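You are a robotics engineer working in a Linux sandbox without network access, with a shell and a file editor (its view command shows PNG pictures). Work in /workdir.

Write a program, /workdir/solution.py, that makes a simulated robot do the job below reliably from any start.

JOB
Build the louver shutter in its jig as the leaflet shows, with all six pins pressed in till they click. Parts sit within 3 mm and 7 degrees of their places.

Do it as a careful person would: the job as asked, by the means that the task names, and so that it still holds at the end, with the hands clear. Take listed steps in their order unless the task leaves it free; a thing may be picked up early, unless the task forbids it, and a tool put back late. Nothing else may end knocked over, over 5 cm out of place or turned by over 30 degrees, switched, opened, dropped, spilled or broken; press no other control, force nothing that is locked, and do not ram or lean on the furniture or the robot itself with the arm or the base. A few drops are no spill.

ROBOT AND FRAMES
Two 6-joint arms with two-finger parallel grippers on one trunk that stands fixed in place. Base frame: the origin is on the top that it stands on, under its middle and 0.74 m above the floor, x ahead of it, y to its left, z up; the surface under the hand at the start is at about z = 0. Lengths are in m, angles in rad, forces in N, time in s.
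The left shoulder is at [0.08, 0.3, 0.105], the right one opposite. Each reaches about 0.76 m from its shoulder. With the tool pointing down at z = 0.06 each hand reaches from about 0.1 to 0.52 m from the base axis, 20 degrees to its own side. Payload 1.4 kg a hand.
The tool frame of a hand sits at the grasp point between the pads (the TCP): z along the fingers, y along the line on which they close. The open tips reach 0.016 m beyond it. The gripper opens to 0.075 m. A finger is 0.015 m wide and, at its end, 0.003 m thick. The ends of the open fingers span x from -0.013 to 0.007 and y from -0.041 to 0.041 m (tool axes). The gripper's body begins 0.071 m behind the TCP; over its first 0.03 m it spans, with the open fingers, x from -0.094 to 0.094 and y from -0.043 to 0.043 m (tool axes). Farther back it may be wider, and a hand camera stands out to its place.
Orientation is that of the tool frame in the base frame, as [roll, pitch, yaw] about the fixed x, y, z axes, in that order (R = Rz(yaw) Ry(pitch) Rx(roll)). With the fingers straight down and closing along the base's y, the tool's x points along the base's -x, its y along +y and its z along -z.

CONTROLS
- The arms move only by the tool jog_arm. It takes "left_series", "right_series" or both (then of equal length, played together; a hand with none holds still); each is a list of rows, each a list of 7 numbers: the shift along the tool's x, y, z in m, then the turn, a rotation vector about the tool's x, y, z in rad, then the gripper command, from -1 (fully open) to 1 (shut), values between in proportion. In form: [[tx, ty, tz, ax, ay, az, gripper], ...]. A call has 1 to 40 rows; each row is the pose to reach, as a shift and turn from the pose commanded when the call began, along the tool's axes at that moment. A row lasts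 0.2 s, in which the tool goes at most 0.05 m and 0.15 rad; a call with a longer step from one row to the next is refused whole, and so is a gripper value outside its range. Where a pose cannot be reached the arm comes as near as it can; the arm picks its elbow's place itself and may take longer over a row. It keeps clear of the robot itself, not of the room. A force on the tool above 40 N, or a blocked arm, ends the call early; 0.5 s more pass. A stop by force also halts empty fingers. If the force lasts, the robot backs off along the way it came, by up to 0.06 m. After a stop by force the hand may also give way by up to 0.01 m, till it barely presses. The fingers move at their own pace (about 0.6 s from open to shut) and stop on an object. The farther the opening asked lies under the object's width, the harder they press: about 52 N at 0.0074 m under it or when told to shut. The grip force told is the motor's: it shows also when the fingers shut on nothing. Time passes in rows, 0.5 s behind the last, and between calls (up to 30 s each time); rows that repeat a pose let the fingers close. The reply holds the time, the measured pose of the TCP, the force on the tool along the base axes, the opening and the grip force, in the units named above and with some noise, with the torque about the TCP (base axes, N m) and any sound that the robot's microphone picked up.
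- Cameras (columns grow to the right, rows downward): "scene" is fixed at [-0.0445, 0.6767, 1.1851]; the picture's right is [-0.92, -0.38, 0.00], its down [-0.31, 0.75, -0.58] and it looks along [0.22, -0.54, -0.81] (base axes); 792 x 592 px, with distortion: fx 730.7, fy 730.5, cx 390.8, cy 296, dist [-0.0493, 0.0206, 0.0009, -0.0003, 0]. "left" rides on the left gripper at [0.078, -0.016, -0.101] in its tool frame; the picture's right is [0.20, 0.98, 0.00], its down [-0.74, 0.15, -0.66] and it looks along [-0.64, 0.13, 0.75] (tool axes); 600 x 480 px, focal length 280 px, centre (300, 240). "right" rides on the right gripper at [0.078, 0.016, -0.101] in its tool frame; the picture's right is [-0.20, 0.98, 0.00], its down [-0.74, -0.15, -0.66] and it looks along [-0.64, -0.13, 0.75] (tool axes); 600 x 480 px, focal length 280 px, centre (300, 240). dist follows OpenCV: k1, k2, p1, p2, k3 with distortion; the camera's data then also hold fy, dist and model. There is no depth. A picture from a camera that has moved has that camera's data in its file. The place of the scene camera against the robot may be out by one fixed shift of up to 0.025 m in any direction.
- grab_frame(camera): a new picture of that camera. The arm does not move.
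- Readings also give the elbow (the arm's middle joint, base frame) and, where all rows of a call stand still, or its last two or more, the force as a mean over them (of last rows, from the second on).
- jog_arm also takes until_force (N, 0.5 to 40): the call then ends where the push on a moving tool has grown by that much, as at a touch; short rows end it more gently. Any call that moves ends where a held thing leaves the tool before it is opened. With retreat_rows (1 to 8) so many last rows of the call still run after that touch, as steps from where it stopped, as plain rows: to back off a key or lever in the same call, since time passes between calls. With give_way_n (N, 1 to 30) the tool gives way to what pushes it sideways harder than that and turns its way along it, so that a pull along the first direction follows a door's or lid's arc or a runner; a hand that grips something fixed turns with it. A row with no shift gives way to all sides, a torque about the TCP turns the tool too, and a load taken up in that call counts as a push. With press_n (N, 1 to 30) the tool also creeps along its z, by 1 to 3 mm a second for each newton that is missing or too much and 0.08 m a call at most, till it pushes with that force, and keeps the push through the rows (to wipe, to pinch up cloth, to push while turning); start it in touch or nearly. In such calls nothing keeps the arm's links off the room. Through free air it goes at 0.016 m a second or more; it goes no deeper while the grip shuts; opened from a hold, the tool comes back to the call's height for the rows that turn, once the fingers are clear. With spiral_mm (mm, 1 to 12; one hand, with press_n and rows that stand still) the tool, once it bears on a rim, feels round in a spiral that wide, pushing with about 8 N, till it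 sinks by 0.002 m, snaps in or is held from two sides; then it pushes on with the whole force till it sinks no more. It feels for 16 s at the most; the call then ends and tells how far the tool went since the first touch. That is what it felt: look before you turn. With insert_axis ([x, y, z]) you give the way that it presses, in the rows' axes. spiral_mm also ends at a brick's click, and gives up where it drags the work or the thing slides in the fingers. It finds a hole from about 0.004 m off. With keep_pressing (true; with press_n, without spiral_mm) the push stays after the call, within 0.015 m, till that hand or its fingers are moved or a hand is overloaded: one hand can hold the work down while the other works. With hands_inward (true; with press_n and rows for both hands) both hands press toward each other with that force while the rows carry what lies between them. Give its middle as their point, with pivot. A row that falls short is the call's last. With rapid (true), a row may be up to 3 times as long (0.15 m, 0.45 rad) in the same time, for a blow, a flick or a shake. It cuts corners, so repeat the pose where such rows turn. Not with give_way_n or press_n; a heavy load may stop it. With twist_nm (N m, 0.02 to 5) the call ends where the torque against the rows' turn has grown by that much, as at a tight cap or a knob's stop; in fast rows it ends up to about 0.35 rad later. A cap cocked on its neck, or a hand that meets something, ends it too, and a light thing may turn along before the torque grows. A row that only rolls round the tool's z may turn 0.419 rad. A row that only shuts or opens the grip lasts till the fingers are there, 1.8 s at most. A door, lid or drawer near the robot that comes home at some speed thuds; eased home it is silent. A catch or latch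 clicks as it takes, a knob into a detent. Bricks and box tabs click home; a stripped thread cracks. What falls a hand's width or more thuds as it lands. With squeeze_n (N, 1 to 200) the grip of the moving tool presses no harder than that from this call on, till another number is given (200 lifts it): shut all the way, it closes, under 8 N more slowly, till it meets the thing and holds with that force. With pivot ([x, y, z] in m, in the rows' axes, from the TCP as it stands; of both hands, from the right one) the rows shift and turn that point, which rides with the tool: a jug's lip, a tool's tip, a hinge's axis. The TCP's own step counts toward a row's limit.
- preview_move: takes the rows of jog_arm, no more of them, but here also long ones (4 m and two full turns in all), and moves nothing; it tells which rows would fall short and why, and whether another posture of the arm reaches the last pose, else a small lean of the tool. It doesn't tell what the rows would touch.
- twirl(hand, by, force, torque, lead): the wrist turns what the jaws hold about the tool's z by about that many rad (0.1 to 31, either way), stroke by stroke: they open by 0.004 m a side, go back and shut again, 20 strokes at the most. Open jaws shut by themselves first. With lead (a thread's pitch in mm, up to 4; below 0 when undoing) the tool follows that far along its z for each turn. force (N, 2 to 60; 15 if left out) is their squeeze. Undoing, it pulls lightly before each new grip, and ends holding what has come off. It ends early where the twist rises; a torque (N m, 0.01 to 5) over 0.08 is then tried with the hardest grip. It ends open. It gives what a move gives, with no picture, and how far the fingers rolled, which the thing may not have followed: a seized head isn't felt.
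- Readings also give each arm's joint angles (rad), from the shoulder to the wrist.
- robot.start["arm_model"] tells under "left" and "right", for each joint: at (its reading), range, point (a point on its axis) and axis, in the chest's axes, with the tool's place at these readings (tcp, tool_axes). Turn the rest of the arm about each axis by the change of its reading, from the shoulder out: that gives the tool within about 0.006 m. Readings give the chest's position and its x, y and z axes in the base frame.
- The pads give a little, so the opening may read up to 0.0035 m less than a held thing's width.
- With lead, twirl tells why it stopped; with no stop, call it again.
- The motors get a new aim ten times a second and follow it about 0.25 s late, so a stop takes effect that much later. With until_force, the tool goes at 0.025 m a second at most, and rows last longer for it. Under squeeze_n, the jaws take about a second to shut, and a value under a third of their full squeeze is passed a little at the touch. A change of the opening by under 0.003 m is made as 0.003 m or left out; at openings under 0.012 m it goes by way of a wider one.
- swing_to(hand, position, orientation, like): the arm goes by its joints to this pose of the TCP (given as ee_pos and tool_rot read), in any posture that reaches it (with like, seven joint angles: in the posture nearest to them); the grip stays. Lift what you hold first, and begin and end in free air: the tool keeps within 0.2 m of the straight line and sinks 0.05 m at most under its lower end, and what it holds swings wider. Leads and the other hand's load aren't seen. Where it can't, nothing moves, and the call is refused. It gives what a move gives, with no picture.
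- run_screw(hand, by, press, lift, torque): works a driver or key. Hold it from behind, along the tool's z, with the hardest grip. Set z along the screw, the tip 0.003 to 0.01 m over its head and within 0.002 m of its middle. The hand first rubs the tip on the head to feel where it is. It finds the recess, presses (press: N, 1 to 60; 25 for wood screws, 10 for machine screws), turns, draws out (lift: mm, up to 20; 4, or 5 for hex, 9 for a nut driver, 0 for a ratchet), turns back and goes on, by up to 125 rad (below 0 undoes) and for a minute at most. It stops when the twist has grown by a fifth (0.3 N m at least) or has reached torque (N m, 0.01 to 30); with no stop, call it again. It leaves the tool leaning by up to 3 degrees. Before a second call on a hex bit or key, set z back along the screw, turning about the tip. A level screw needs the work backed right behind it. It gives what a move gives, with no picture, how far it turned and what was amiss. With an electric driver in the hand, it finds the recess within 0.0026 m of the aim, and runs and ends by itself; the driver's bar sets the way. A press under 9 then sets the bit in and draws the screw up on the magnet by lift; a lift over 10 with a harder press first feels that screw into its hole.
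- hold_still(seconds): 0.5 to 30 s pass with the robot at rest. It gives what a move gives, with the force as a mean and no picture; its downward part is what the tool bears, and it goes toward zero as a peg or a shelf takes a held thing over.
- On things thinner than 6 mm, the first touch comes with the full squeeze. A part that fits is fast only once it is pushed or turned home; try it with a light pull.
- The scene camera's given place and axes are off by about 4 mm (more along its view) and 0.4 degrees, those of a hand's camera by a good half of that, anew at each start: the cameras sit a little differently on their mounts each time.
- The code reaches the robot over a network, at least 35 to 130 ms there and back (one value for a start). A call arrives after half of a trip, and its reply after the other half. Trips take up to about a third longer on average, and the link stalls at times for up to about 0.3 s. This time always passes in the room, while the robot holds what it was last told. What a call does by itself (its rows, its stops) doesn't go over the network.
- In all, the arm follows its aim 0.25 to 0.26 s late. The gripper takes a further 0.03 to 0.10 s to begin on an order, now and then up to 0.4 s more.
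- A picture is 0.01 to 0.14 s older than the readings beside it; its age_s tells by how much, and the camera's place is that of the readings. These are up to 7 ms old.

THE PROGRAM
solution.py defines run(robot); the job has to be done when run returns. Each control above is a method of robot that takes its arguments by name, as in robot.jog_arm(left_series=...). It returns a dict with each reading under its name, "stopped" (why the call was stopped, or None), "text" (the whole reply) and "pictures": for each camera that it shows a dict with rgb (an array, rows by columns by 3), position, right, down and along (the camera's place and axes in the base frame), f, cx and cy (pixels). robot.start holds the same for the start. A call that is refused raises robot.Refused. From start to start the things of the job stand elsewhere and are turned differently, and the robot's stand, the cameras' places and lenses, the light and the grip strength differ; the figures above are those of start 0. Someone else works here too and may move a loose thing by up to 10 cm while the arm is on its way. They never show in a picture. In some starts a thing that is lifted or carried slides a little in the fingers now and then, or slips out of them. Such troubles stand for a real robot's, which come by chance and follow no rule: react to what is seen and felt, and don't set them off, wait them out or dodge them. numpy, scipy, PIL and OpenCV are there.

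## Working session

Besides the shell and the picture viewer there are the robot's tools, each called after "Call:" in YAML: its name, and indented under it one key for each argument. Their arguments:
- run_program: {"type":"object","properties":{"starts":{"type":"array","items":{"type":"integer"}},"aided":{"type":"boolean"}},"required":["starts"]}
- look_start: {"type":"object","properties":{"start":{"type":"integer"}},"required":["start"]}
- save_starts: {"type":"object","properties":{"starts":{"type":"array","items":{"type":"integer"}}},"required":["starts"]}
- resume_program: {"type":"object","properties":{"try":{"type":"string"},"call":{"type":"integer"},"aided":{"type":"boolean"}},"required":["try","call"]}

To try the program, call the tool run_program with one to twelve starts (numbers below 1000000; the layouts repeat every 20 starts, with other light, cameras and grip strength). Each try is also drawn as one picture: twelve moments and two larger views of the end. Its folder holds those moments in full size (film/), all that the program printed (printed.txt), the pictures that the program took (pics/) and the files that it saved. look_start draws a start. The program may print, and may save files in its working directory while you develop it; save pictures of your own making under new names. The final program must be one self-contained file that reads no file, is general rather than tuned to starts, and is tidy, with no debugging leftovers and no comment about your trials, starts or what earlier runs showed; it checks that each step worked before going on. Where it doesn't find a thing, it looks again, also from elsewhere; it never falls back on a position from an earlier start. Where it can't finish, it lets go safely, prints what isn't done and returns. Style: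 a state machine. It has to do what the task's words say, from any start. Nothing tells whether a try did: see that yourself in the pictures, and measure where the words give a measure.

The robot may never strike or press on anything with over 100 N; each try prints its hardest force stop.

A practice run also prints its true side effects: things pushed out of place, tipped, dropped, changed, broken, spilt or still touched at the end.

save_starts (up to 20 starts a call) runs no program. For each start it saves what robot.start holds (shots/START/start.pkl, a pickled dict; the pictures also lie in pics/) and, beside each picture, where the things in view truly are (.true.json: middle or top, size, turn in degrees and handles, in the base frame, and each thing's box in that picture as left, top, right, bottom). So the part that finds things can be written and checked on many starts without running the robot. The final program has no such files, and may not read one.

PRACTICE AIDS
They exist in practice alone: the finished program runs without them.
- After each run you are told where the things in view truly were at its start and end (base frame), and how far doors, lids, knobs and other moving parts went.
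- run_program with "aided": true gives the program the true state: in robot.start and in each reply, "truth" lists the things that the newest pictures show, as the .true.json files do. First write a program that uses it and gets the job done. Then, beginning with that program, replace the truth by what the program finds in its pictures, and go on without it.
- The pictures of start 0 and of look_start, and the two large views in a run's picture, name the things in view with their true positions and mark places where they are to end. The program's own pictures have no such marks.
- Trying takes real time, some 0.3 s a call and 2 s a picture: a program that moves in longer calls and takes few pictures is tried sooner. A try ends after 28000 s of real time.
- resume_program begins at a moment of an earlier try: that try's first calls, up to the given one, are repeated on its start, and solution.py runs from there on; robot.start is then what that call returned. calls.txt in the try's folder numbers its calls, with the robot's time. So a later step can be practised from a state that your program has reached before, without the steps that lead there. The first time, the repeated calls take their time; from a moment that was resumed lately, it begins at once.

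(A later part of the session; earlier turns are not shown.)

```bash
cd /workdir; ls src runs | head -80; wc -l src/*; cat src/a_geometry.py src/b_model.py
```

```text
runs:
002_start1
003_start2
004_start2
005_start2
006_start10
006_start13
006_start7
007_start10
008_start10
008_start3
009_start0
009_start10
010_start6
011_start6
012_start0
012_start6
013_start1
013_start6
014_start0
014_start1
015_start0
015_start10
015_start3
015_start6
016_start1
016_start2
017_start6
018_start1
019_start1
020_start0
020_start10
020_start3
020_start4
020_start6
020_start7
021_start2
021_start5
021_start6
021_start8
022_start0
022_start1
022_start11
022_start12
022_start14
022_start15
022_start2
022_start5
022_start6
022_start7
022_start8
022_start9
023_start20
023_start21
023_start23
023_start24
023_start25
023_start26
023_start27
023_start28
023_start30
023_start33
023_start34
023_start38
025_start21
025_start24
025_start27
025_start30
025_start38
026_start22
026_start29
026_start31
026_start32
026_start35
026_start36
026_start37
026_start39
026_start40
026_start45
026_start46
   174 src/a_geometry.py
   167 src/b_model.py
   499 src/c_vision.py
   161 src/d_chain.py
   278 src/e_arm.py
   293 src/f_plan.py
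   327 src/g_skills.py
   282 src/h_machine.py
  2181 total
import time
from contextlib import contextmanager
from copy import copy
from functools import lru_cache
from itertools import product

import cv2
import numpy as np
from scipy.ndimage import gaussian_filter1d, maximum_filter1d
from scipy.spatial.transform import Rotation

MM = 0.001
DEG = np.pi / 180
X, Y, Z = np.eye(3)
DOWN = np.diag([-1.0, 1.0, -1.0])
SIDES = (-1, 1)
RANDOM = np.random.default_rng(0)


# ---------------------------------------------------------------- rigid motions

def turn(vector):
    return cv2.Rodrigues(np.asarray(vector, float))[0]


def turn_of(matrix):
    return Rotation.from_matrix(matrix).as_rotvec()


def turns(axis, angles):
    cross, angles = np.cross(np.eye(3), axis), np.asarray(angles)[..., None, None]
    return np.eye(3) + np.sin(angles) * cross + (1 - np.cos(angles)) * (cross @ cross)


def unit(v):
    return v / np.maximum(np.linalg.norm(v, axis=-1, keepdims=True), 1e-12)


def pose(position=(0, 0, 0), rotation=None):
    T = np.eye(4)
    T[:3, 3] = position
    if rotation is not None:
        T[:3, :3] = rotation
    return T


def poses(positions, rotations):
    T = np.tile(np.eye(4), (len(positions), 1, 1))
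    T[:, :3, 3], T[:, :3, :3] = positions, rotations
    return T


def inverse(T):
    return pose(-T[:3, :3].T @ T[:3, 3], T[:3, :3].T)


def apply(T, points):
    return np.asarray(points) @ T[:3, :3].T + T[:3, 3]


def apply_each(stack, points):
    return points @ np.swapaxes(stack[..., :3, :3], -1, -2) + stack[..., None, :3, 3]


def shifted(T, vector):
    return pose(T[:3, 3] + vector, T[:3, :3])


def about(point, delta):
    """The motion that turns by delta[3:] about a point and shifts it by delta[:3]."""
    R = turn(delta[3:])
    return pose(point - R @ point + delta[:3], R)


def gap(A, B):
    """Shift and turn that take pose A to pose B."""
    return np.r_[B[:3, 3] - A[:3, 3], turn_of(B[:3, :3] @ A[:3, :3].T)]


def between(A, B, share):
    return about(A[:3, 3], share * gap(A, B)) @ A


def spread(shift, tilt, axes=None):
    """Covariance of a pose from its deviations in mm and degrees along the given axes."""
    C = np.diag(np.r_[np.broadcast_to(shift, 3) * MM, np.broadcast_to(tilt, 3) * DEG] ** 2)
    B = np.kron(np.eye(2), np.eye(3) if axes is None else axes)
    return B @ C @ B.T


def upright(yaw=0.0, pitch=0.0):
    """Fingers down, camera behind them as seen along yaw; pitch swings the fingertips ahead."""
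    return turn(yaw * Z) @ turn(-pitch * Y) @ DOWN


# ---------------------------------------------------------------- solids

WOOD, CREAM, GREY, BLUE = range(4)
TINTS = np.array([0, 0.42, 0.54, 1.0])      # how much bluer than the wood each material looks


class Shape:
    """Boxes that hide things and points along edges that a camera can find (given in mm)."""

    def __init__(self, material, rounding=0.0):
        self.material, self.rounding = material, rounding * MM
        self.boxes = np.zeros((0, 2, 3))
        self.edges = np.zeros((0, 5, 3))    # point, direction, the two faces' normals, extras
        self.hulls = []                     # points all over each convex piece of a turned part

    def add_edge(self, start, end, face, other_face, recess=False, step=3.0):
        start, end = np.array(start, float), np.array(end, float)
        count = max(int(np.linalg.norm(end - start) / step), 1)
        rows = np.zeros((count, 5, 3))
        rows[:, 0] = (start + np.outer((np.arange(count) + 0.5) / count, end - start)) * MM
        rows[:, 1:4] = unit(end - start), face, other_face
        rows[:, 4, 0], rows[:, 4, 1], rows[:, 4, 2] = recess, np.arange(count) - count // 2, step * MM
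        self.edges = np.concatenate([self.edges, rows])
        return self

    def add_box(self, x, y, z, edges=True, top_only=False, step=3.0):
        span = np.sort(np.array([x, y, z], float), axis=1)
        corner = self.rounding / MM * np.array([0.7, -0.7])
        self.boxes = np.concatenate([self.boxes, span.T[None] * MM])
        for axis in range(3 if edges else 0):
            a, b = sorted(((axis + 1) % 3, (axis + 2) % 3))
            for i, j in ((0, 0), (0, 1), (1, 0), (1, 1)):
                if top_only and (b != 2 or j == 0):
                    continue
                ends = np.zeros((2, 3))
                ends[:, axis], ends[:, a], ends[:, b] = span[axis] + corner, span[a, i], span[b, j]
                self.add_edge(*ends, np.eye(3)[b] * (2 * j - 1), np.eye(3)[a] * (2 * i - 1),
                              step=min(step, np.ptp(ends[:, axis]) / 3.1))
        return self

    def add_hole(self, centre, radius, face=Z):
        for angle in np.arange(12) * np.pi / 6:
            out = np.cos(angle) * X + np.sin(angle) * Y
            point, along = np.array(centre) + radius * out, np.cross(Z, out)
            self.add_edge(point - along, point + along, face, -out, recess=True)
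        return self

    def add_turned(self, *profile):
        angles = np.arange(24) * np.pi / 12
        self.hulls.append(np.array([(r * np.cos(a), r * np.sin(a), z) for z, r in profile for a in angles]) * MM)
        heights, radii = np.transpose(profile)
        side = 0.9 * radii.max() * np.array(SIDES)
        return self.add_box(side, side, (heights.min(), heights.max()), edges=False)

    @property
    def filling(self):
        """Points all through the shape's bounds, in the order of its length."""
        low, high = self.boxes.min((0, 1)), self.boxes.max((0, 1))
        counts = 6 * int(1 + (high - low)[0] / 0.045), 3, 3
        return np.array(list(product(*map(np.linspace, low, high, counts))))

    @property
    def points(self):
        return np.concatenate([self.edges[::3, 0]] + [hull[::3] for hull in self.hulls])


class Body:
    """A shape somewhere; a fixed one serves as a landmark."""

    def __init__(self, kind, shape, place=None, fixed=False):
        self.kind, self.shape, self.fixed = kind, shape, fixed
        self.pose = np.eye(4) if place is None else place
        self.fitted = False                 # it is in the frame and goes where that goes
        self.aloft = False                  # it is in a hand, lit from any side and with anything behind it
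        self.rest = self.pose               # where it last lay
        self.strayed = False                # it has left its holder and may lie askew
        self.doubt = 0.0                    # a cost that puts it behind its like
        self.views = []                     # the pictures by which a pin was found
        self.leeway = 0.0                   # how much closer than usual the fingers may come to its neighbours


# ---------------------------------------------------------------- the kit
# The world frame is the jig's: its origin lies on the table under the middle of the shutter,
# x points away from the robot and y to its left.

BOARD_TOP, FRAME_TOP, BLOCK_TOP = 12.0, 40.7, 27.7                  # mm
STRIP_TOP = FRAME_TOP + 7
BLOCK_MIDDLE = (161.8, -320.0)
LIPS = [first - 24.49 * k for first in (128.54, -41.92) for k in range(5)]      # left bay, right bay
FRAME_PLAY = spread((0.7, 0.7, 0.001), (0.001, 0.001, 0.2))


def jig_shape():
    shape = Shape(WOOD).add_box((-117.5, 240.8), (-449, 449), (0, BOARD_TOP), top_only=True)
    x, y = BLOCK_MIDDLE

    def add_block(across, along, top):
        shape.add_box(across, along, (BOARD_TOP, top), top_only=True)

    add_block((x - 45, x + 45), (y - 75, y + 75), BLOCK_TOP)
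    for s in SIDES:
        for k in (-1, 0, 1):
            shape.add_hole((x + 25 * s, y + 50 * k, BLOCK_TOP), 3.2)
        add_block((x - 25, x + 25), (320 + 45.1 * s, 320 + 54.9 * s), 21.5)
        add_block((126.8, 232), (115 * s, 125 * s), 23.4)
        for t in SIDES:
            add_block((47.1 * t, 62.9 * t), (230 * s, 430 * s), 24.3)
            add_block((101.4 * t, 114.9 * t), (110 * s, 160 * s), 25.4)
            add_block((55 * t, 94.7 * t), (186.3 * s, 200.9 * s), 25.4)
    return shape


def frame_shape():
    shape = Shape(BLUE)
    inner, back, outer, bay, end, pocket = 67.9, 76.9, 100.1, 155.1, 184.9, 14.26
    low, top, end_top = BOARD_TOP, FRAME_TOP, 44.4
    for s in SIDES:
        shape.add_box((s * inner, s * outer), (-end, end), (low, top), edges=False)
        shape.add_box((-inner, inner), (s * bay, s * end), (low, end_top), edges=False)
        shape.add_edge((s * outer, -end, top), (s * outer, end, top), Z, s * X)
        shape.add_edge((s * outer, -end, low), (s * outer, end, low), -Z, s * X)
        shape.add_edge((s * inner, -bay, low), (s * inner, bay, low), -Z, -s * X)
        shape.add_edge((s * back, -pocket, top), (s * back, pocket, top), Z, -s * X, recess=True)
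        for k in (-1, 0, 1):
            shape.add_hole((84 * s, 170 * k, top), 2.96)
        for t in SIDES:
            y = s * (end if t > 0 else bay)
            shape.add_edge((s * inner, t * end, top), (s * outer, t * end, top), Z, t * Y)
            shape.add_edge((s * inner, t * pocket, top), (s * back, t * pocket, top), Z, -t * Y, recess=True)
            shape.add_edge((s * outer, t * end, low), (s * outer, t * end, top), s * X, t * Y)
            shape.add_edge((-inner, y, end_top), (inner, y, end_top), Z, s * t * Y)
            shape.add_edge((-inner, y, low), (inner, y, low), -Z, s * t * Y)
        for k, lip in enumerate(LIPS):
            shape.add_edge((s * inner, lip, top), (s * back, lip, top), Z, -Y, recess=True, step=2.5)
            shape.add_edge((s * back, lip, top), (s * back, lip - 7, top), Z, -s * X, recess=True)
            shape.add_edge((s * inner, lip + 1, top), (s * inner, lip + (10 if k % 5 else 25), top), Z, -s * X, step=2.5)
    return shape


def plank(material, length, width, height):
    return Shape(material, 1.5 if material == CREAM else 0.7).add_box((-length / 2, length / 2), (-width / 2, width / 2), (-height / 2, height / 2))


def strip_shape():
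    shape = plank(BLUE, 370, 32, 7)
    for k in (-1, 0, 1):
        for face in (Z, -Z):
            shape.add_hole(170 * k * X + 3.5 * face, 3.5, face)
    return shape


def place(x, y, z, rotation=None):
    return pose(np.array([x, y, z]) * MM, rotation)


# Every long part has its length along its own x; the fingers close along its y.
SLAT, RAIL, STRIP = plank(CREAM, 152, 5, 31), plank(BLUE, 152, 28, 26), strip_shape()
LEAFLET = Shape(CREAM).add_box((0, 60), (-215, 215), (0, 300), edges=False)
WALL = Shape(WOOD).add_box((-600, 600), (-700, -600), (0, 900), edges=False)
# A pin has its origin under its head and its z from the point to the head.
PIN = Shape(CREAM).add_turned((0, 7.5), (8, 7.5), (9.3, 6), (10.2, 3.5), (10.5, 0)).add_turned((-15.5, 1.1), (-11.8, 2.8), (0, 2.8))
LENGTHWISE = turn(90 * DEG * Z)
RAIL_SEAT = place(0, 0, 27.9)
SLAT_SEATS = [place(0, lip + 7.3, 27.4, turn(45 * DEG * X)) for lip in LIPS]
STRIP_SEATS = [place(84 * s, 0, FRAME_TOP + 3.5, LENGTHWISE) for s in SIDES]
PIN_SEATS = [place(84 * s, 170 * k, STRIP_TOP) for k in (1, -1, 0) for s in SIDES]


# ---------------------------------------------------------------- the hand (tool frame, mm)

TIP = 15.5 * MM                             # how far the fingers reach beyond the tool point
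TIP_CORNERS = np.array([(-5 * MM, 0, TIP), (7 * MM, 0, TIP)])
FULL_OPENING = 75 * MM
FINGER_FRONT = 7.0
FINGER_LEVELS = np.array([                  # z, x of the back edge, thickness
    (15.5, -5, 2.8), (-2.2, -19.7, 5.8), (-12, -28.6, 7.5), (-35.6, -53, 17.3),
    (-45.6, -84, 21.5), (-50, -94, 23.3), (-71, -94, 27)])
FINGER_OUTLINE = np.array([                 # as the hand's camera sees it; y counts from the pad
    (7.11, 23.27, -50), (7.08, 7.51, -12.06), (7, 2.73, 15.04), (7, 0, 14.79),
    (-4.49, 0, 14.91), (-19.68, 0.27, -2.2), (-50.13, 2.44, -35.6)])
HAND_BOXES = (((-94, 20), (-45, 45), (-101, -71)), ((-80, 0), (-35, 35), (-200, -101)), ((20, 98), (-30, 30), (-124, -96)))
WRIST = np.array([(90 * np.cos(a), 90 * np.sin(a), -186) for a in np.arange(12) * np.pi / 6]) * MM     # with its motors
HAND_CORNERS = np.array([corner for box in HAND_BOXES for corner in product(*box)]) * MM


def finger_slice(z, side, opening, step=None):
    """Points round a finger at one level: its corners, or a point every step mm."""
    back, thickness = (np.interp(-z, -FINGER_LEVELS[:, 0], FINGER_LEVELS[:, k]) for k in (1, 2))
    count = 2 if step is None else int((FINGER_FRONT - back) / step) + 2
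    return [(x, side * (opening / MM / 2 + y), z) for x in np.linspace(back, FINGER_FRONT, count) for y in (0, thickness)]


@lru_cache(maxsize=None)
def hand_points(opening_mm):
    levels = (15.5, 12, 8, 4, 0, -5, -12, -20, -28, -35.6, -45.6, -50, -60)
    points = [p for side in SIDES for z in levels for p in finger_slice(z, side, opening_mm * MM, 4 + (15.5 - z) / 6)]
    points += [p for box in HAND_BOXES for p in product(*(np.linspace(*span, n) for span, n in zip(box, (5, 4, 2))))]
    return np.array(points) * MM


@lru_cache(maxsize=None)
def hand_shape(opening_mm):
    shape = Shape(GREY)
    levels = (15.5, 12, 8, 4, 0, -6, -13, -22, -35.6, -50, -71)
    for side, (high, low) in product(SIDES, zip(levels, levels[1:])):
        corners = np.array(finger_slice((2 * low + high) / 3, side, opening_mm * MM))
        shape.add_box(corners[[0, -1], 0], corners[[0, -1], 1], (low, high), edges=False)
    for box in HAND_BOXES:
        shape.add_box(*box, edges=False)
    return shape


def hand_mask(view, opening):
    """The pixels that the hand covers in a view given in its tool frame."""
    mask = np.zeros(view.rgb.shape[:2], np.uint8)
    hulls = [finger_slice(a, side, opening) + finger_slice(b, side, opening)
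             for side in SIDES for a, b in zip(FINGER_LEVELS[:, 0], FINGER_LEVELS[1:, 0])]
    hulls += [list(product((-94, 20), (-47, 47), (-101, -68))), list(product((-94, 12), (-60, 60), (-110, -76))),
              list(product((-94, 12), (0, 50), (-71, -62))), list(product((-94, 12), (-50, 0), (-71, -62)))]
    for hull in hulls:
        cv2.fillConvexPoly(mask, cv2.convexHull(np.rint(view.project(np.array(hull) * MM)).astype(np.int32)), 1)
    return cv2.dilate(mask, np.ones((5, 5))) > 0


def clearance(points, bodies, table=True):
    """Distance from each point to the nearest of the bodies or the table."""
    flat = points.reshape(-1, 3)
    nearest = flat[:, 2] + (0 if table else 1)
    for body in bodies if len(flat) else ():
        local = ((flat - body.pose[:3, 3]) @ body.pose[:3, :3]).T
        bounds = local.min(1), local.max(1)
        for low, high in body.shape.boxes:
            if np.max(np.maximum(low - bounds[1], bounds[0] - high)) < 0.04:
                outside = np.maximum(low[:, None] - local, local - high[:, None])
                distance = np.sqrt(np.sum(np.maximum(outside, 0) ** 2, 0)) + np.minimum(outside.max(0), 0)
                nearest = np.minimum(nearest, distance)
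    return np.minimum(nearest, 0.04).reshape(points.shape[:-1])


def kit():
    """The work place with the frame in its jig, and the long parts where the jig has their holders."""
    return ([Body("jig", jig_shape(), fixed=True), Body("frame", frame_shape(), fixed=True),
             Body("leaflet", LEAFLET, place(238, 0, 0, turn(30 * DEG * Y))), Body("wall", WALL),
             Body("rail", RAIL, place(162, 320, 34.8, LENGTHWISE))]
            + [Body("slat", SLAT, place(0, s * (250 + 40 * k), 27.5)) for s in (1, -1) for k in range(5)]
            + [Body("strip", STRIP, place(x, 0, 27.4, LENGTHWISE)) for x in (147, 211)])
```

```bash
cd /workdir; cat src/c_vision.py
```

```text
# ---------------------------------------------------------------- pictures

class View:
    """A picture with the pose of its camera and the mask of what the own hand hides."""

    def __init__(self, picture, camera, hidden=None):
        self.rgb = picture["rgb"].astype(np.float32)
        self.focal, self.centre = picture["f"], np.array([picture["cx"], picture["cy"]])
        self.size = np.array(self.rgb.shape[1::-1])
        self.camera, self.oriented = camera, False
        self.hidden = np.zeros(self.rgb.shape[:2], bool) if hidden is None else hidden

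    @property
    def eye(self):
        return self.camera[:3, 3]

    def project(self, points):
        q = (np.asarray(points) - self.eye) @ self.camera[:3, :3]
        return q[..., :2] / np.maximum(q[..., 2:], 1e-3) * self.focal + self.centre

    def rays(self, pixels):
        q = (np.asarray(pixels) - self.centre) / self.focal
        return unit(np.concatenate([q, np.ones_like(q[..., :1])], -1) @ self.camera[:3, :3].T)

    def on_level(self, pixels, height):
        rays = self.rays(pixels)
        return self.eye + rays * (height - self.eye[2]) / np.minimum(rays[..., 2:], -1e-3)

    def shows(self, pixels, border=4):
        inside = np.all((pixels >= border) & (pixels < self.size - 1 - border), axis=-1)
        cells = np.clip(pixels + 0.5, 0, self.size - 1).astype(int)
        return inside & ~self.hidden[cells[..., 1], cells[..., 0]]

    def sample(self, image, pixels):
        grid = np.asarray(pixels, np.float32)
        return cv2.remap(image, grid[..., 0], grid[..., 1], cv2.INTER_LINEAR, borderMode=cv2.BORDER_REPLICATE)

    def motion_of(self, points, normals, pivot):
        """Pixels that points travel along picture normals for a shift, and a turn about pivot."""
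        q = (points - self.eye) @ self.camera[:3, :3]
        slope = np.c_[normals, -np.sum(normals * q[:, :2], 1) / q[:, 2]] * self.focal / q[:, 2:]
        slope = slope @ self.camera[:3, :3].T
        return np.c_[slope, np.cross(points - pivot, slope)]


def crossing(low, high, rate):
    a, b = low[:, None] * rate, high[:, None] * rate
    return np.minimum(a, b).max(0), np.maximum(a, b).min(0)


def cast(eye, rays, bodies):
    """Range and material of what each ray meets first; the table is behind everything."""
    reach = np.where(rays[:, 2] < -1e-3, -eye[2] / np.minimum(rays[:, 2], -1e-3), 9.0)
    material = np.full(len(rays), GREY)
    for body in bodies:
        origin = (eye - body.pose[:3, 3]) @ body.pose[:3, :3]
        local = rays @ body.pose[:3, :3]
        rate = (1 / np.where(np.abs(local) < 1e-9, 1e-9, local)).T
        boxes = body.shape.boxes - origin
        enter, leave = crossing(boxes.min((0, 1)), boxes.max((0, 1)), rate)
        near = np.flatnonzero((enter < leave) & (leave > 0) & (enter < reach))
        rate = rate[:, near]
        for low, high in boxes if len(near) else ():
            enter, leave = crossing(low, high, rate)
            hit = (enter < leave) & (enter > 0) & (enter < reach[near])
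            reach[near[hit]], material[near[hit]] = enter[hit], body.shape.material
    return reach, material


class Outline:
    """Edge points that a view should show: where, which way is across, and what changes there.

    bluer and brighter tell the sign of the change along the normal (0: not known); where either
    is set, any change will do. The few points on a plank's ends and holes are worth more than the rest."""

    def __init__(self, view, points, directions, inward):
        self.points, self.pixels = points, view.project(points)
        along = unit(view.project(points + 1e-4 * directions) - self.pixels)
        self.normals = np.c_[-along[:, 1], along[:, 0]]
        side = np.sum((view.project(points + 1e-4 * inward) - self.pixels) * self.normals, 1)
        self.normals[side > 0] *= -1
        self.bluer, self.brighter = np.zeros(len(points)), -np.ones(len(points))
        self.either, self.worth = np.zeros(len(points), bool), np.ones(len(points))

    def keep(self, chosen):
        for name, value in vars(self).items():
            setattr(self, name, value[chosen])
        return self


def outline_of(view, bodies, scene):
    """The edges of the bodies that the scene and the hand leave in sight."""
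    rows = np.concatenate([np.concatenate([apply(b.pose, b.shape.edges[:, :1]), b.shape.edges[:, 1:4] @ b.pose[:3, :3].T,
                                           b.shape.edges[:, 4:]], 1) for b in bodies])
    own, rounding = np.repeat([(b.shape.material, b.shape.rounding) for b in bodies], [len(b.shape.edges) for b in bodies], 0).T
    points, directions, first, second, extras = rows.transpose(1, 0, 2)
    sight = unit(view.eye - points)
    facing = np.c_[np.sum(first * sight, 1), np.sum(second * sight, 1)]
    pixels = view.project(points)
    spacing = np.linalg.norm(view.project(points + extras[:, 2:] * directions) - pixels, axis=1)
    stride = np.ceil(np.where(extras[:, 2] < 2 * MM, 1.5, 4) / np.maximum(spacing, 0.1))
    chosen = np.flatnonzero((facing.max(1) > np.where(own == CREAM, 0.03, 0.1)) & view.shows(pixels) & (extras[:, 1] % stride == 0) & (spacing > 0.7))
    points, directions, first, second, extras, facing, own = (
        a[chosen] for a in (points, directions, first, second, extras, facing, own))
    crease = facing.min(1) > (0.045 if bodies[0].shape is STRIP else 0)         # a thin side seen edge-on doesn't show
    swap = np.where(crease, second[:, 2] > first[:, 2], facing[:, 1] > facing[:, 0]) & (extras[:, 0] == 0)
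    face, other = np.where(swap[:, None], second, first), np.where(swap[:, None], first, second)
    across = unit(np.cross(directions, sight[chosen]))
    bulge = np.where(crease[:, None], unit(first + second), across * np.sign(np.sum(across * (first + second), 1, keepdims=True)))
    points = points + (rounding[chosen] * (extras[:, 0] == 0))[:, None] * (bulge - first - second)
    line = Outline(view, points, directions, -other)
    probes = np.concatenate([line.pixels + step * line.normals for step in (0, -2, 2)])
    reach, material = (a.reshape(3, -1) for a in cast(view.eye, view.rays(probes), scene))
    distance = np.linalg.norm(points - view.eye, axis=1)
    clear = (reach[0] > distance - 2.5 * MM) & ((material[1] == own) | (reach[1] > distance + 3 * MM))
    clear &= (reach[2] > distance - 10 * MM) | (material[2] == own)
    line.bluer = np.where(crease | (extras[:, 0] > 0), 0, np.sign(material[2] - own))
    lit = face[:, 2] - np.where(crease, other[:, 2], 0) > 0.3
    pale = (own == CREAM) & (material[2] == GREY)
    line.bluer[pale] = 0
    line.brighter = np.where((line.bluer == 0) | (own == CREAM), -1.0, 0.0)
    if bodies[0].aloft:
        line.either = (~crease | (np.abs(directions @ bodies[0].pose[:3, 0]) < 0.5)) & ((material[2] == own) | (material[2] == GREY) | (reach[2] > 0.35) | crease)
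        lit &= face[:, 2] > 0.85
    if not bodies[0].fixed:
        line.worth[np.abs(directions @ bodies[0].pose[:3, 0]) < 0.5] = 3 if bodies[0].shape is SLAT else 1.5
        line.worth[extras[:, 0] > 0] = 2.5
    covered = (extras[:, 0] > 0) & (material[2] == CREAM) & (own != CREAM)
    covered |= clearance(points + 2 * MM * (face - other), [body for body in scene if body.kind == "strip"]) < 0
    return line.keep(clear & ~covered & ((line.bluer != 0) | lit | (pale & ~crease) | line.either))


def silhouette_of(view, body, scene):
    """The outer contour of a turned part, as far as it is in sight."""
    hulls = [apply(body.pose, hull) for hull in body.shape.hulls]
    flat = [view.project(hull).astype(np.float32) for hull in hulls]
    orders = [cv2.convexHull(pixels, returnPoints=False)[:, 0] for pixels in flat]
    rows = []
    for k, (hull, pixels, order) in enumerate(zip(hulls, flat, orders)):
        loop, other = np.r_[order, order[0]], flat[1 - k][orders[1 - k]]
        run = np.r_[0, np.cumsum(np.linalg.norm(np.diff(pixels[loop], axis=0), axis=1))]
        stops = np.linspace(0, run[-1], int(np.clip(run[-1] / 2, 12, 60)), endpoint=False)
        here, ahead, behind = (np.transpose([np.interp(stops + step, run, c, period=run[-1]) for c in hull[loop].T]) for step in (0, 1, -1))
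        outside = [cv2.pointPolygonTest(other, tuple(pixel), True) < -1 for pixel in view.project(here)]
        rows.append(np.stack([here, unit(ahead - behind), unit(hull.mean(0) - here)], 1)[outside])
    line = Outline(view, *np.concatenate(rows).transpose(1, 0, 2))
    probes = np.concatenate([line.pixels, line.pixels + 2 * line.normals])
    reach, material = (a.reshape(2, -1) for a in cast(view.eye, view.rays(probes), scene))
    line.bluer = np.sign(material[1] - CREAM)
    line.either[:] = body.aloft
    return line.keep(view.shows(line.pixels) & (reach[0] > np.linalg.norm(line.points - view.eye, axis=1) - 3 * MM))


def edge_peaks(view, line, reach):
    """Strength and exact place of every fitting edge within reach across each outline point."""
    steps = np.arange(-reach - 2, reach + 3)
    across = line.pixels[:, None] + steps[:, None] * line.normals[:, None]
    along = np.c_[line.normals[:, 1], -line.normals[:, 0]][:, None]
    colour = sum(view.sample(view.rgb, across + s * along) for s in (-1.2, 0, 1.2)) / 3
    change = colour[:, 2:] - colour[:, :-2]
    size = np.linalg.norm(change, axis=2)
    tone = np.log(colour + 8)
    tone = tone[:, 2:] - tone[:, :-2]
    blue, bright = tone[..., 2] - tone[..., 0], tone.mean(2)
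    fits = np.maximum(1.5 * blue * line.bluer[:, None], bright * line.brighter[:, None])
    fits[line.either] = np.maximum(1.5 * np.abs(blue), np.abs(bright))[line.either] - 0.01
    before, here, after = size[:, :-2], size[:, 1:-1], size[:, 2:]
    fits = np.maximum(fits[:, 1:-1] - 0.025, 0)
    strength = fits / (fits + 0.08) * (here >= before) * (here > after) * view.shows(across[:, 2:-2], 1)
    return strength, steps[2:-2] + 0.5 * (before - after) / np.minimum(before - 2 * here + after, -1e-6)


def best_guess(strength, motion, covariance, start, random):
    """The motion within the covariance that brings most outline points onto edges."""
    reach = strength.shape[1] // 2
    some = random.permutation(len(strength))[:350]
    root = np.linalg.cholesky(covariance + 1e-14 * np.eye(6))
    slopes = motion[some] @ root
    width = np.sqrt(np.mean(np.sum(slopes ** 2, 1)))
    best = np.linalg.solve(root, start)[None]
    scale = 1.3
    while True:
        blur = max(0.3 * width * scale, 0.9)
        table = maximum_filter1d(strength[some], 1 + 2 * int(blur / 2), axis=1)
        table = np.minimum(gaussian_filter1d(table, blur, axis=1) * 2.5 * blur / (1 + 2 * int(blur / 2)), 1)
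        table = np.pad(table, ((0, 0), (1, 1)))
        trials = np.concatenate([best, best[random.integers(len(best), size=2500)] + scale * random.normal(size=(2500, 6))])
        cells = np.clip(np.rint(trials @ slopes.T) + reach + 1, 0, 2 * reach + 2).astype(int)
        score = table[np.arange(len(some)), cells].mean(1) - 0.004 * np.sum(trials ** 2, 1)
        best = trials[np.argsort(-score)[:25]]
        if width * scale < 1.5:
            return root @ best[0]
        scale *= 0.55


def settle_on(strength, offsets, motion, covariance, bias, delta):
    """Robust least squares from a guess; gives the motion, its information and the points' weights."""
    prior = np.linalg.inv(covariance)
    rows = np.arange(len(strength))
    for width in (2.0, 1.5, 1.0, 0.8, 0.8):
        liking = strength * np.exp(-0.5 * ((offsets - (motion @ delta)[:, None]) / (1.5 * width)) ** 2)
        chosen = liking.argmax(1)
        found = offsets[rows, chosen]
        weight = strength[rows, chosen] / (1 + ((found - motion @ delta) / width) ** 2) ** 2
        information = motion.T @ (motion * weight[:, None])
        delta = np.linalg.solve(information + prior, motion.T @ (weight * found) - prior @ bias)
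    return delta, information, weight


class Match:
    """Result of laying an outline on a picture."""

    def __init__(self, motion=None, information=None, weight=np.zeros(0), line=None):
        self.motion = np.eye(4) if motion is None else motion
        self.information = np.zeros((6, 6)) if information is None else information
        self.weight, self.line = weight, line
        self.count = int(np.sum(weight > 0.15))
        self.share = self.count / max(len(weight), 1)
        self.merit = -np.inf if line is None else line.worth @ (np.minimum(weight / 0.25, 2) - 1)


def align(view, trace, covariance, pivot):
    """The rigid motion that brings an outline onto the picture; trace(motion) draws the outline."""
    random = np.random.default_rng(0)
    total, match = np.zeros(6), Match()
    for stage in range(3):
        line = trace(about(pivot, total))
        if len(line.points) < 6:
            return Match()
        motion = view.motion_of(line.points, line.normals, pivot + total[:3])
        width = np.percentile(np.sqrt(np.sum(motion @ covariance * motion, 1)), 85)
        searching = stage == 0 or stage == 1 and width > 8
        reach = int(np.clip(3 * width / (1 + 3 * stage), 5, 70)) if searching else 4
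        strength, offsets = edge_peaks(view, line, reach)
        delta = best_guess(strength, motion, covariance / (1 + 15 * stage), np.zeros(6), random) if searching else np.zeros(6)
        delta, information, weight = settle_on(strength, offsets, motion, covariance, total, delta)
        total = np.r_[total[:3] + delta[:3], turn_of(turn(delta[3:]) @ turn(total[3:]))]
        match = Match(about(pivot, total), information, weight, line)
    return match


def moved(bodies, motion):
    copies = [copy(body) for body in bodies]
    for body in copies:
        body.pose = motion @ body.pose
    return copies


def locate_camera(view, landmarks, others, carried, covariance):
    """Corrects the view's camera by the landmarks; what is carried rides with the camera."""
    start, eye = view.camera, view.eye.copy()

    def trace(motion):
        view.camera = inverse(motion) @ start
        line = outline_of(view, landmarks, landmarks + others + moved(carried, inverse(motion)))
        line.points = apply(motion, line.points)
        view.camera = start
        return line

    match = align(view, trace, covariance, eye)
    view.camera = inverse(match.motion) @ start
    return match


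def locate_body(view, body, others, covariance, pivot=None):
    """Finds a body near its believed pose; the match's motion takes it to where it is."""
    def search(start, covariance):
        def trace(motion):
            shown = moved([body], motion @ start)
            return silhouette_of(view, shown[0], others) if body.shape.hulls else outline_of(view, shown, shown + others)

        match = align(view, trace, covariance, apply(start, body.pose[:3, 3] if pivot is None else pivot))
        match.motion = match.motion @ start
        return match

    length = np.r_[body.pose[:3, 0], 0, 0, 0]
    doubt = np.sqrt(length @ covariance @ length)
    if body.shape.hulls or doubt < 3 * MM:
        return search(np.eye(4), covariance)
    # Long edges look alike all along, so places along a plank's length are tried one by one.
    lead = covariance @ length / doubt
    covariance = covariance - np.outer(lead, lead) + np.outer(length, length) * (2.5 * MM) ** 2
    steps = np.linspace(-2.2, 2.2, 1 + 2 * int(np.ceil(2.2 * doubt / 0.006)))
    matches = [search(pose(step * doubt * length[:3]), covariance) for step in steps]
    return matches[np.argmax([match.merit - step ** 2 for match, step in zip(matches, steps)])]


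def locate_mount(picture, nominal, opening):
    """Pose of a hand's camera in the tool frame, from the outline of the open fingers."""
    view = View(picture, nominal)
    rows = []
    for side in SIDES:
        corners = FINGER_OUTLINE * (1, side, 1) + side * opening / MM / 2 * Y
        core = np.array([0, side * (opening / MM / 2 + 3), -20])
        for a, b in zip(corners, corners[1:]):
            count = max(int(np.linalg.norm(b - a) / 2), 2)
            rows += [(p * MM, unit(b - a), unit(core - p)) for p in np.linspace(a, b, count + 2)[1:-1]]
    points, directions, inward = np.array(rows).transpose(1, 0, 2)

    def trace(motion):
        line = Outline(view, apply(motion, points), directions, inward)
        line.brighter[:] = 1
        return line

    match = align(view, trace, spread(2.5, 0.2), view.eye)
    return inverse(match.motion) @ nominal, match


def blueness(rgb):
    return np.log((rgb[..., 2] + 8) / (rgb[..., 0] + 8))


def jig_guesses(view, bodies, count=4):
    """The likeliest poses of the jig in the view's frame, by the pattern of its colours from above."""
    cell, half, level = 8 * MM, 100, 25 * MM
    grid = (np.indices((2 * half, 2 * half)).reshape(2, -1).T - half) * cell
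    material = cast(30 * Z, unit(np.c_[grid, np.full(len(grid), -30.0)]), bodies)[1]
    plan = np.array([-0.8, -0.1, 0, 0.7], np.float32)[material].reshape(2 * half, -1)
    plan = cv2.GaussianBlur(plan, None, 1.2)
    pixels = np.array(list(product(range(8, view.size[0], 14), range(8, view.size[1], 14))), float)
    ground = view.on_level(pixels, level)[:, :2]
    near = view.shows(pixels) & (np.linalg.norm(ground - view.eye[:2], axis=1) < 0.3)
    seen = blueness(view.sample(cv2.blur(view.rgb, (5, 5)), pixels[None, near])[0])
    seen, ground = unit(seen - seen.mean()), ground[near]
    origins = np.array(list(product(np.arange(0.18, 0.4, 0.01), np.arange(-0.25, 0.25, 0.01))))
    guesses = []
    for yaw in np.arange(-24, 25, 4) * DEG:
        cells = np.rint((ground - origins[:, None]) @ turn(yaw * Z)[:2, :2] / cell).astype(int) + half
        expected = plan[tuple(np.clip(cells, 0, 2 * half - 1).transpose(2, 0, 1))]
        scores = unit(expected - expected.mean(1, keepdims=True)) @ seen
        guesses += [(scores[k], pose((*origins[k], 0), turn(yaw * Z))) for k in np.argsort(-scores)[:40]]
    distinct = []
    for _, guess in sorted(guesses, key=lambda g: -g[0]):
        if all(np.linalg.norm(gap(guess, other) * (1, 1, 1, 0.2, 0.2, 0.2)) > 0.025 for other in distinct):
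            distinct.append(guess)
    return distinct[:count]


def support(places, bodies):
    """Height of the top surface at each of the places."""
    rays = unit(np.c_[places, np.full(len(places), -30.0)])
    return 30 + rays[:, 2] * cast(30 * Z, rays, bodies)[0]


def depths(stack, points, bodies):
    """How far under the top surface the points lie at each of the poses."""
    world = apply_each(stack, points)
    cells, index = np.unique(np.rint(world[..., :2] / 0.003).reshape(-1, 2) @ (1, 1j), return_inverse=True)
    return support(0.003 * np.c_[cells.real, cells.imag], bodies)[index].reshape(world.shape[:2]) - world[..., 2]


def strange_pixels(view, bodies, material):
    """A picture at a third of the size: 1 where a material shows that the bodies don't account for, -1 where another does."""
    pixels = 3.0 * np.indices(view.size // 3).T
    rays = view.rays(pixels)
    reach, expected = (a.reshape(pixels.shape[:2]) for a in cast(view.eye, rays.reshape(-1, 3), bodies))
    shown = view.shows(pixels) & (reach < 0.36) & (view.eye[2] + reach * rays[..., 2] < 0.05)
    colour = view.sample(cv2.blur(view.rgb, (3, 3)), pixels)
    tint, light = blueness(colour), np.log(colour[..., 1] + 8)
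    alike = np.abs(tint - np.median((tint - TINTS[expected])[shown]) - TINTS[material]) < 0.22
    table = shown & (expected == GREY)
    if material == CREAM and table.any():
        alike &= ~table | (light > np.median(light[table]) + 0.12)
    return (np.where(alike, expected != material, -1) * shown).astype(np.float32)


def plank_guesses(view, shape, bodies):
    """For each way that a plank may lie, the pose in which it best covers what is strange in a picture."""
    strange, points = strange_pixels(view, bodies, shape.material), shape.filling
    spots = view.on_level(3.0 * np.argwhere(cv2.erode(strange, np.ones((2, 2))) > 0)[:, ::-1], 0.03)[:, :2]
    guesses = []
    for roll in (0, 90, 45, 135) if len(spots) > 20 else ():
        trials = np.c_[RANDOM.choice(spots, 1500), RANDOM.uniform(0, 2 * np.pi, 1500)]
        for size in (1, 0.5, 0.25, 0.12, 0):
            stack = poses(trials * (1, 1, 0), turns(Z, trials[:, 2]) @ turn(roll * DEG * X))
            stack[:, 2, 3] = depths(stack, points, bodies).reshape(len(stack), 2, -1).max(2).mean(1)
            inside = apply_each(stack, points * (1, 0.85, 0.85))
            aside = 0.04 * np.cross(Z, stack[:, None, :3, 0])
            on, left, right = (cv2.remap(strange, view.project(inside + k * aside).astype(np.float32) / 3, None, cv2.INTER_LINEAR)
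                               for k in (0, 1, -1))
            score = np.mean(np.maximum(on, -0.4) - np.maximum(np.maximum(left, right), 0), 1)
            best = trials[np.argsort(-score)[:20]]
            nudges = size * RANDOM.normal(size=(25, 20, 3, 1)) * np.array([[0.4 * points[-1, 0]], [0.008], [0.12]])
            trials = np.concatenate([best, *(best + (turns(Z, best[:, 2]) @ nudges)[..., 0])])
        guesses += [stack[score.argmax()]] if score.max() > 0.08 else []
    return guesses


def pin_poses(head):
    """The ways a pin can rest with its head near a point: on its side, propped up, on its head's chamfer, or standing."""
    for rise, lower, step in ((0, 0, 15), (25, -0.5, 30), (51, 0.4, 15), (90, 2, 360)):
        for heading in range(0, 360, step):
            R = turn(heading * DEG * Z) @ turn(-(90 + rise) * DEG * Y)
            yield pose(head - lower * MM * Z - 5 * MM * R[:, 2], R)


def head_of(pin):
    return np.r_[apply(pin.pose, 5 * MM * Z)[:2], apply(pin.pose, PIN.points)[:, 2].min() + 7.5 * MM]


def round_spots(view, bodies, count=12):
    """Where on the things in view something of the size and colour of a pin's head seems to lie."""
    bodies = [body for body in bodies if body.kind != "pin" or body.fitted]
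    grid = np.indices((190, 190)).reshape(2, -1).T * 3 * MM - 0.285 + view.eye[:2]
    pixels = view.project(np.c_[grid, np.full(len(grid), 0.02)])
    grid = grid[view.shows(pixels)]
    heads = np.c_[grid, support(grid, bodies) + 7.5 * MM]
    ranges = np.linalg.norm(heads - view.eye, axis=1)
    reach, material = cast(view.eye, unit(heads - view.eye), bodies)
    heads, material = (a[(reach > ranges) & (ranges < 0.34) & (heads[:, 2] < 0.06)] for a in (heads, material))
    sight = unit(heads - view.eye)
    across = unit(np.cross(sight, Z + 0.01 * X))[:, None]
    angles = np.arange(12)[:, None] * np.pi / 6
    ring = across * np.cos(angles) + np.cross(sight[:, None], across) * np.sin(angles)
    tone = np.log(cv2.GaussianBlur(view.rgb, None, 1.0) + 8)
    inner, outer = (view.project(heads[:, None] + radius * MM * ring) for radius in (4, 10.5))
    change = view.sample(tone, outer) - view.sample(tone, inner)
    bluer = (change[..., 2] - change[..., 0]) * np.sign(material - CREAM)[:, None]
    contrast = np.clip(bluer / 0.25, -0.5, 1) + np.clip(-change[..., 1] / 0.35, -0.5, 1)
    score = np.sort(contrast * view.shows(outer), axis=1)[:, 1:7].mean(1)
    spots = []
    for k in np.argsort(-score)[:1500]:
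        if score[k] > 0.35 and len(spots) < count and all(np.linalg.norm(heads[k] - spot) > 11 * MM for spot in spots):
            spots.append(heads[k])
    return spots


def grain_of(image):
    """The direction of an image's edges as a doubled angle, the same for either sign; the length is their steepness squared."""
    across, down = (cv2.Sobel(image, cv2.CV_32F, *order, scale=1 / 8).reshape(*image.shape[:2], -1) for order in ((1, 0), (0, 1)))
    return np.stack([across ** 2 - down ** 2, 2 * across * down], -1).mean(2)


class Closeup(View):
    """The surroundings of a spot in a view, at half a millimetre a pixel.

    Its cream is 1 where something pale shows that the bodies don't account for, -1 where not, and 0 where it can't be told.
    Its grain holds the edges that they don't account for."""

    HALF = 60

    def __init__(self, view, spot, bodies):
        distance, ahead = np.linalg.norm(spot - view.eye), unit(spot - view.eye)
        right = unit(np.cross(view.camera[:3, 1], ahead))
        blank = dict(rgb=np.zeros((2 * self.HALF, 2 * self.HALF, 3)), f=distance / (0.5 * MM), cx=self.HALF, cy=self.HALF)
        super().__init__(blank, pose(view.eye, np.c_[right, np.cross(ahead, right), ahead]))
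        rays = self.rays(np.indices(self.size).T)
        pixels = view.project(view.eye + rays)
        self.rgb = cv2.GaussianBlur(view.sample(view.rgb, pixels), None, 0.8)
        reach, expected = (a.reshape(self.size) for a in cast(view.eye, rays.reshape(-1, 3), bodies))
        table, pale, hidden = (cv2.dilate(np.uint8(mask), np.ones((5, 5))) > 0
                               for mask in (expected == GREY, expected == CREAM, ~view.shows(pixels, 1)))
        tint, light = blueness(self.rgb), np.log(self.rgb[..., 1] + 8)
        cream = np.zeros(self.size)
        if np.mean(~hidden) > 0.2:
            cream = (0.3 - np.abs(tint - np.median((tint - TINTS[expected])[~hidden]) - 0.47)) / 0.1
            if np.any(table & ~hidden):
                bare = ~hidden & (table if np.sum(~hidden & (expected == GREY)) < 50 else expected == GREY)
                warmth = 0.22 * light - tint                # the table is as warm as a pin only in the shade
                cream[table] = np.minimum(cream, (warmth - np.median(warmth[bare])) / 0.045 - 1)[table]
        self.told = np.float32((~hidden & ~pale & (reach > distance - 3 * MM)) * min(0.16 / distance, 1))
        self.cream = np.float32(np.clip(cream, -1, 1)) * self.told
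        known = cv2.morphologyEx(np.uint8(expected), cv2.MORPH_GRADIENT, np.ones((5, 5))) > 0
        known |= cv2.dilate(np.uint8(np.abs(cv2.Laplacian(np.float32(reach), cv2.CV_32F)) > 0.15 * MM), np.ones((3, 3))) > 0
        grain = grain_of(np.log(self.rgb + 8))
        size = np.linalg.norm(grain, axis=2)
        self.grain = cv2.GaussianBlur(grain * (self.told * ~known / (size + cv2.GaussianBlur(size, None, 3) + 0.008 ** 2))[..., None], None, 1.0)

    def support_for(self, guess, shifts):
        """For each shift of a pin: how well its inside, its surroundings and its contour agree, and how much of it is in sight."""
        mask = np.zeros(self.size, np.uint8)
        for hull in PIN.hulls:
            cv2.fillConvexPoly(mask, cv2.convexHull(np.int32(8 * self.project(apply(guess, hull)))), 1, shift=3)
        cells = np.rint(self.project(guess[:3, 3] + shifts) - self.project(guess[:3, 3])).astype(int).clip(-12, 12) + 12
        inside, rim = (np.float32(a[12:-12, 12:-12] / mask.sum()) for a in (mask, cv2.dilate(mask, np.ones((13, 13))) - mask))
        contour = grain_of(cv2.GaussianBlur(np.float32(mask), None, 0.9))[12:-12, 12:-12] / 40
        on, around, edges, told = (cv2.matchTemplate(image, pattern, cv2.TM_CCORR)[cells[:, 1], cells[:, 0]] for image, pattern in (
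            (self.cream, inside), (np.maximum(self.cream, 0), rim), (self.grain, contour), (self.told, inside)))
        return 0.65 * (on - around) + edges, told


SMALL_SHIFTS = np.array(list(product(np.arange(-4, 4.1, 0.5), np.arange(-4, 4.1, 0.5), [0]))) * MM


def fit_pin(views, head, bodies):
    """How well the views bear out a pin near a spot, and its pose. The last view is the newest and counts most."""
    shifts = SMALL_SHIFTS[clearance(head + SMALL_SHIFTS, [body for body in bodies if body.kind != "pin"], table=False) > 6 * MM]
    closeups = [Closeup(view, head, bodies) for view in views
                if view is views[-1] or view.shows(view.project(head)) and np.linalg.norm(head - view.eye) < 0.36]
    best = -1.0, None
    for guess in pin_poses(head) if len(shifts) else ():
        backing, told = np.transpose([closeup.support_for(guess, shifts) for closeup in closeups], (1, 0, 2))
        together = np.minimum(backing.sum(0) / (told.sum(0) + 0.2), 0.2 + (backing[-1] + 0.3) / (told[-1] + 0.3))
        score = np.maximum(together, backing[-1] / (told[-1] + 0.2) - 0.15) - 0.08 * (guess[2, 2] < -0.3)
        if score.max() > best[0]:
            best = score.max(), shifted(guess, shifts[score.argmax()])
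    return best
```

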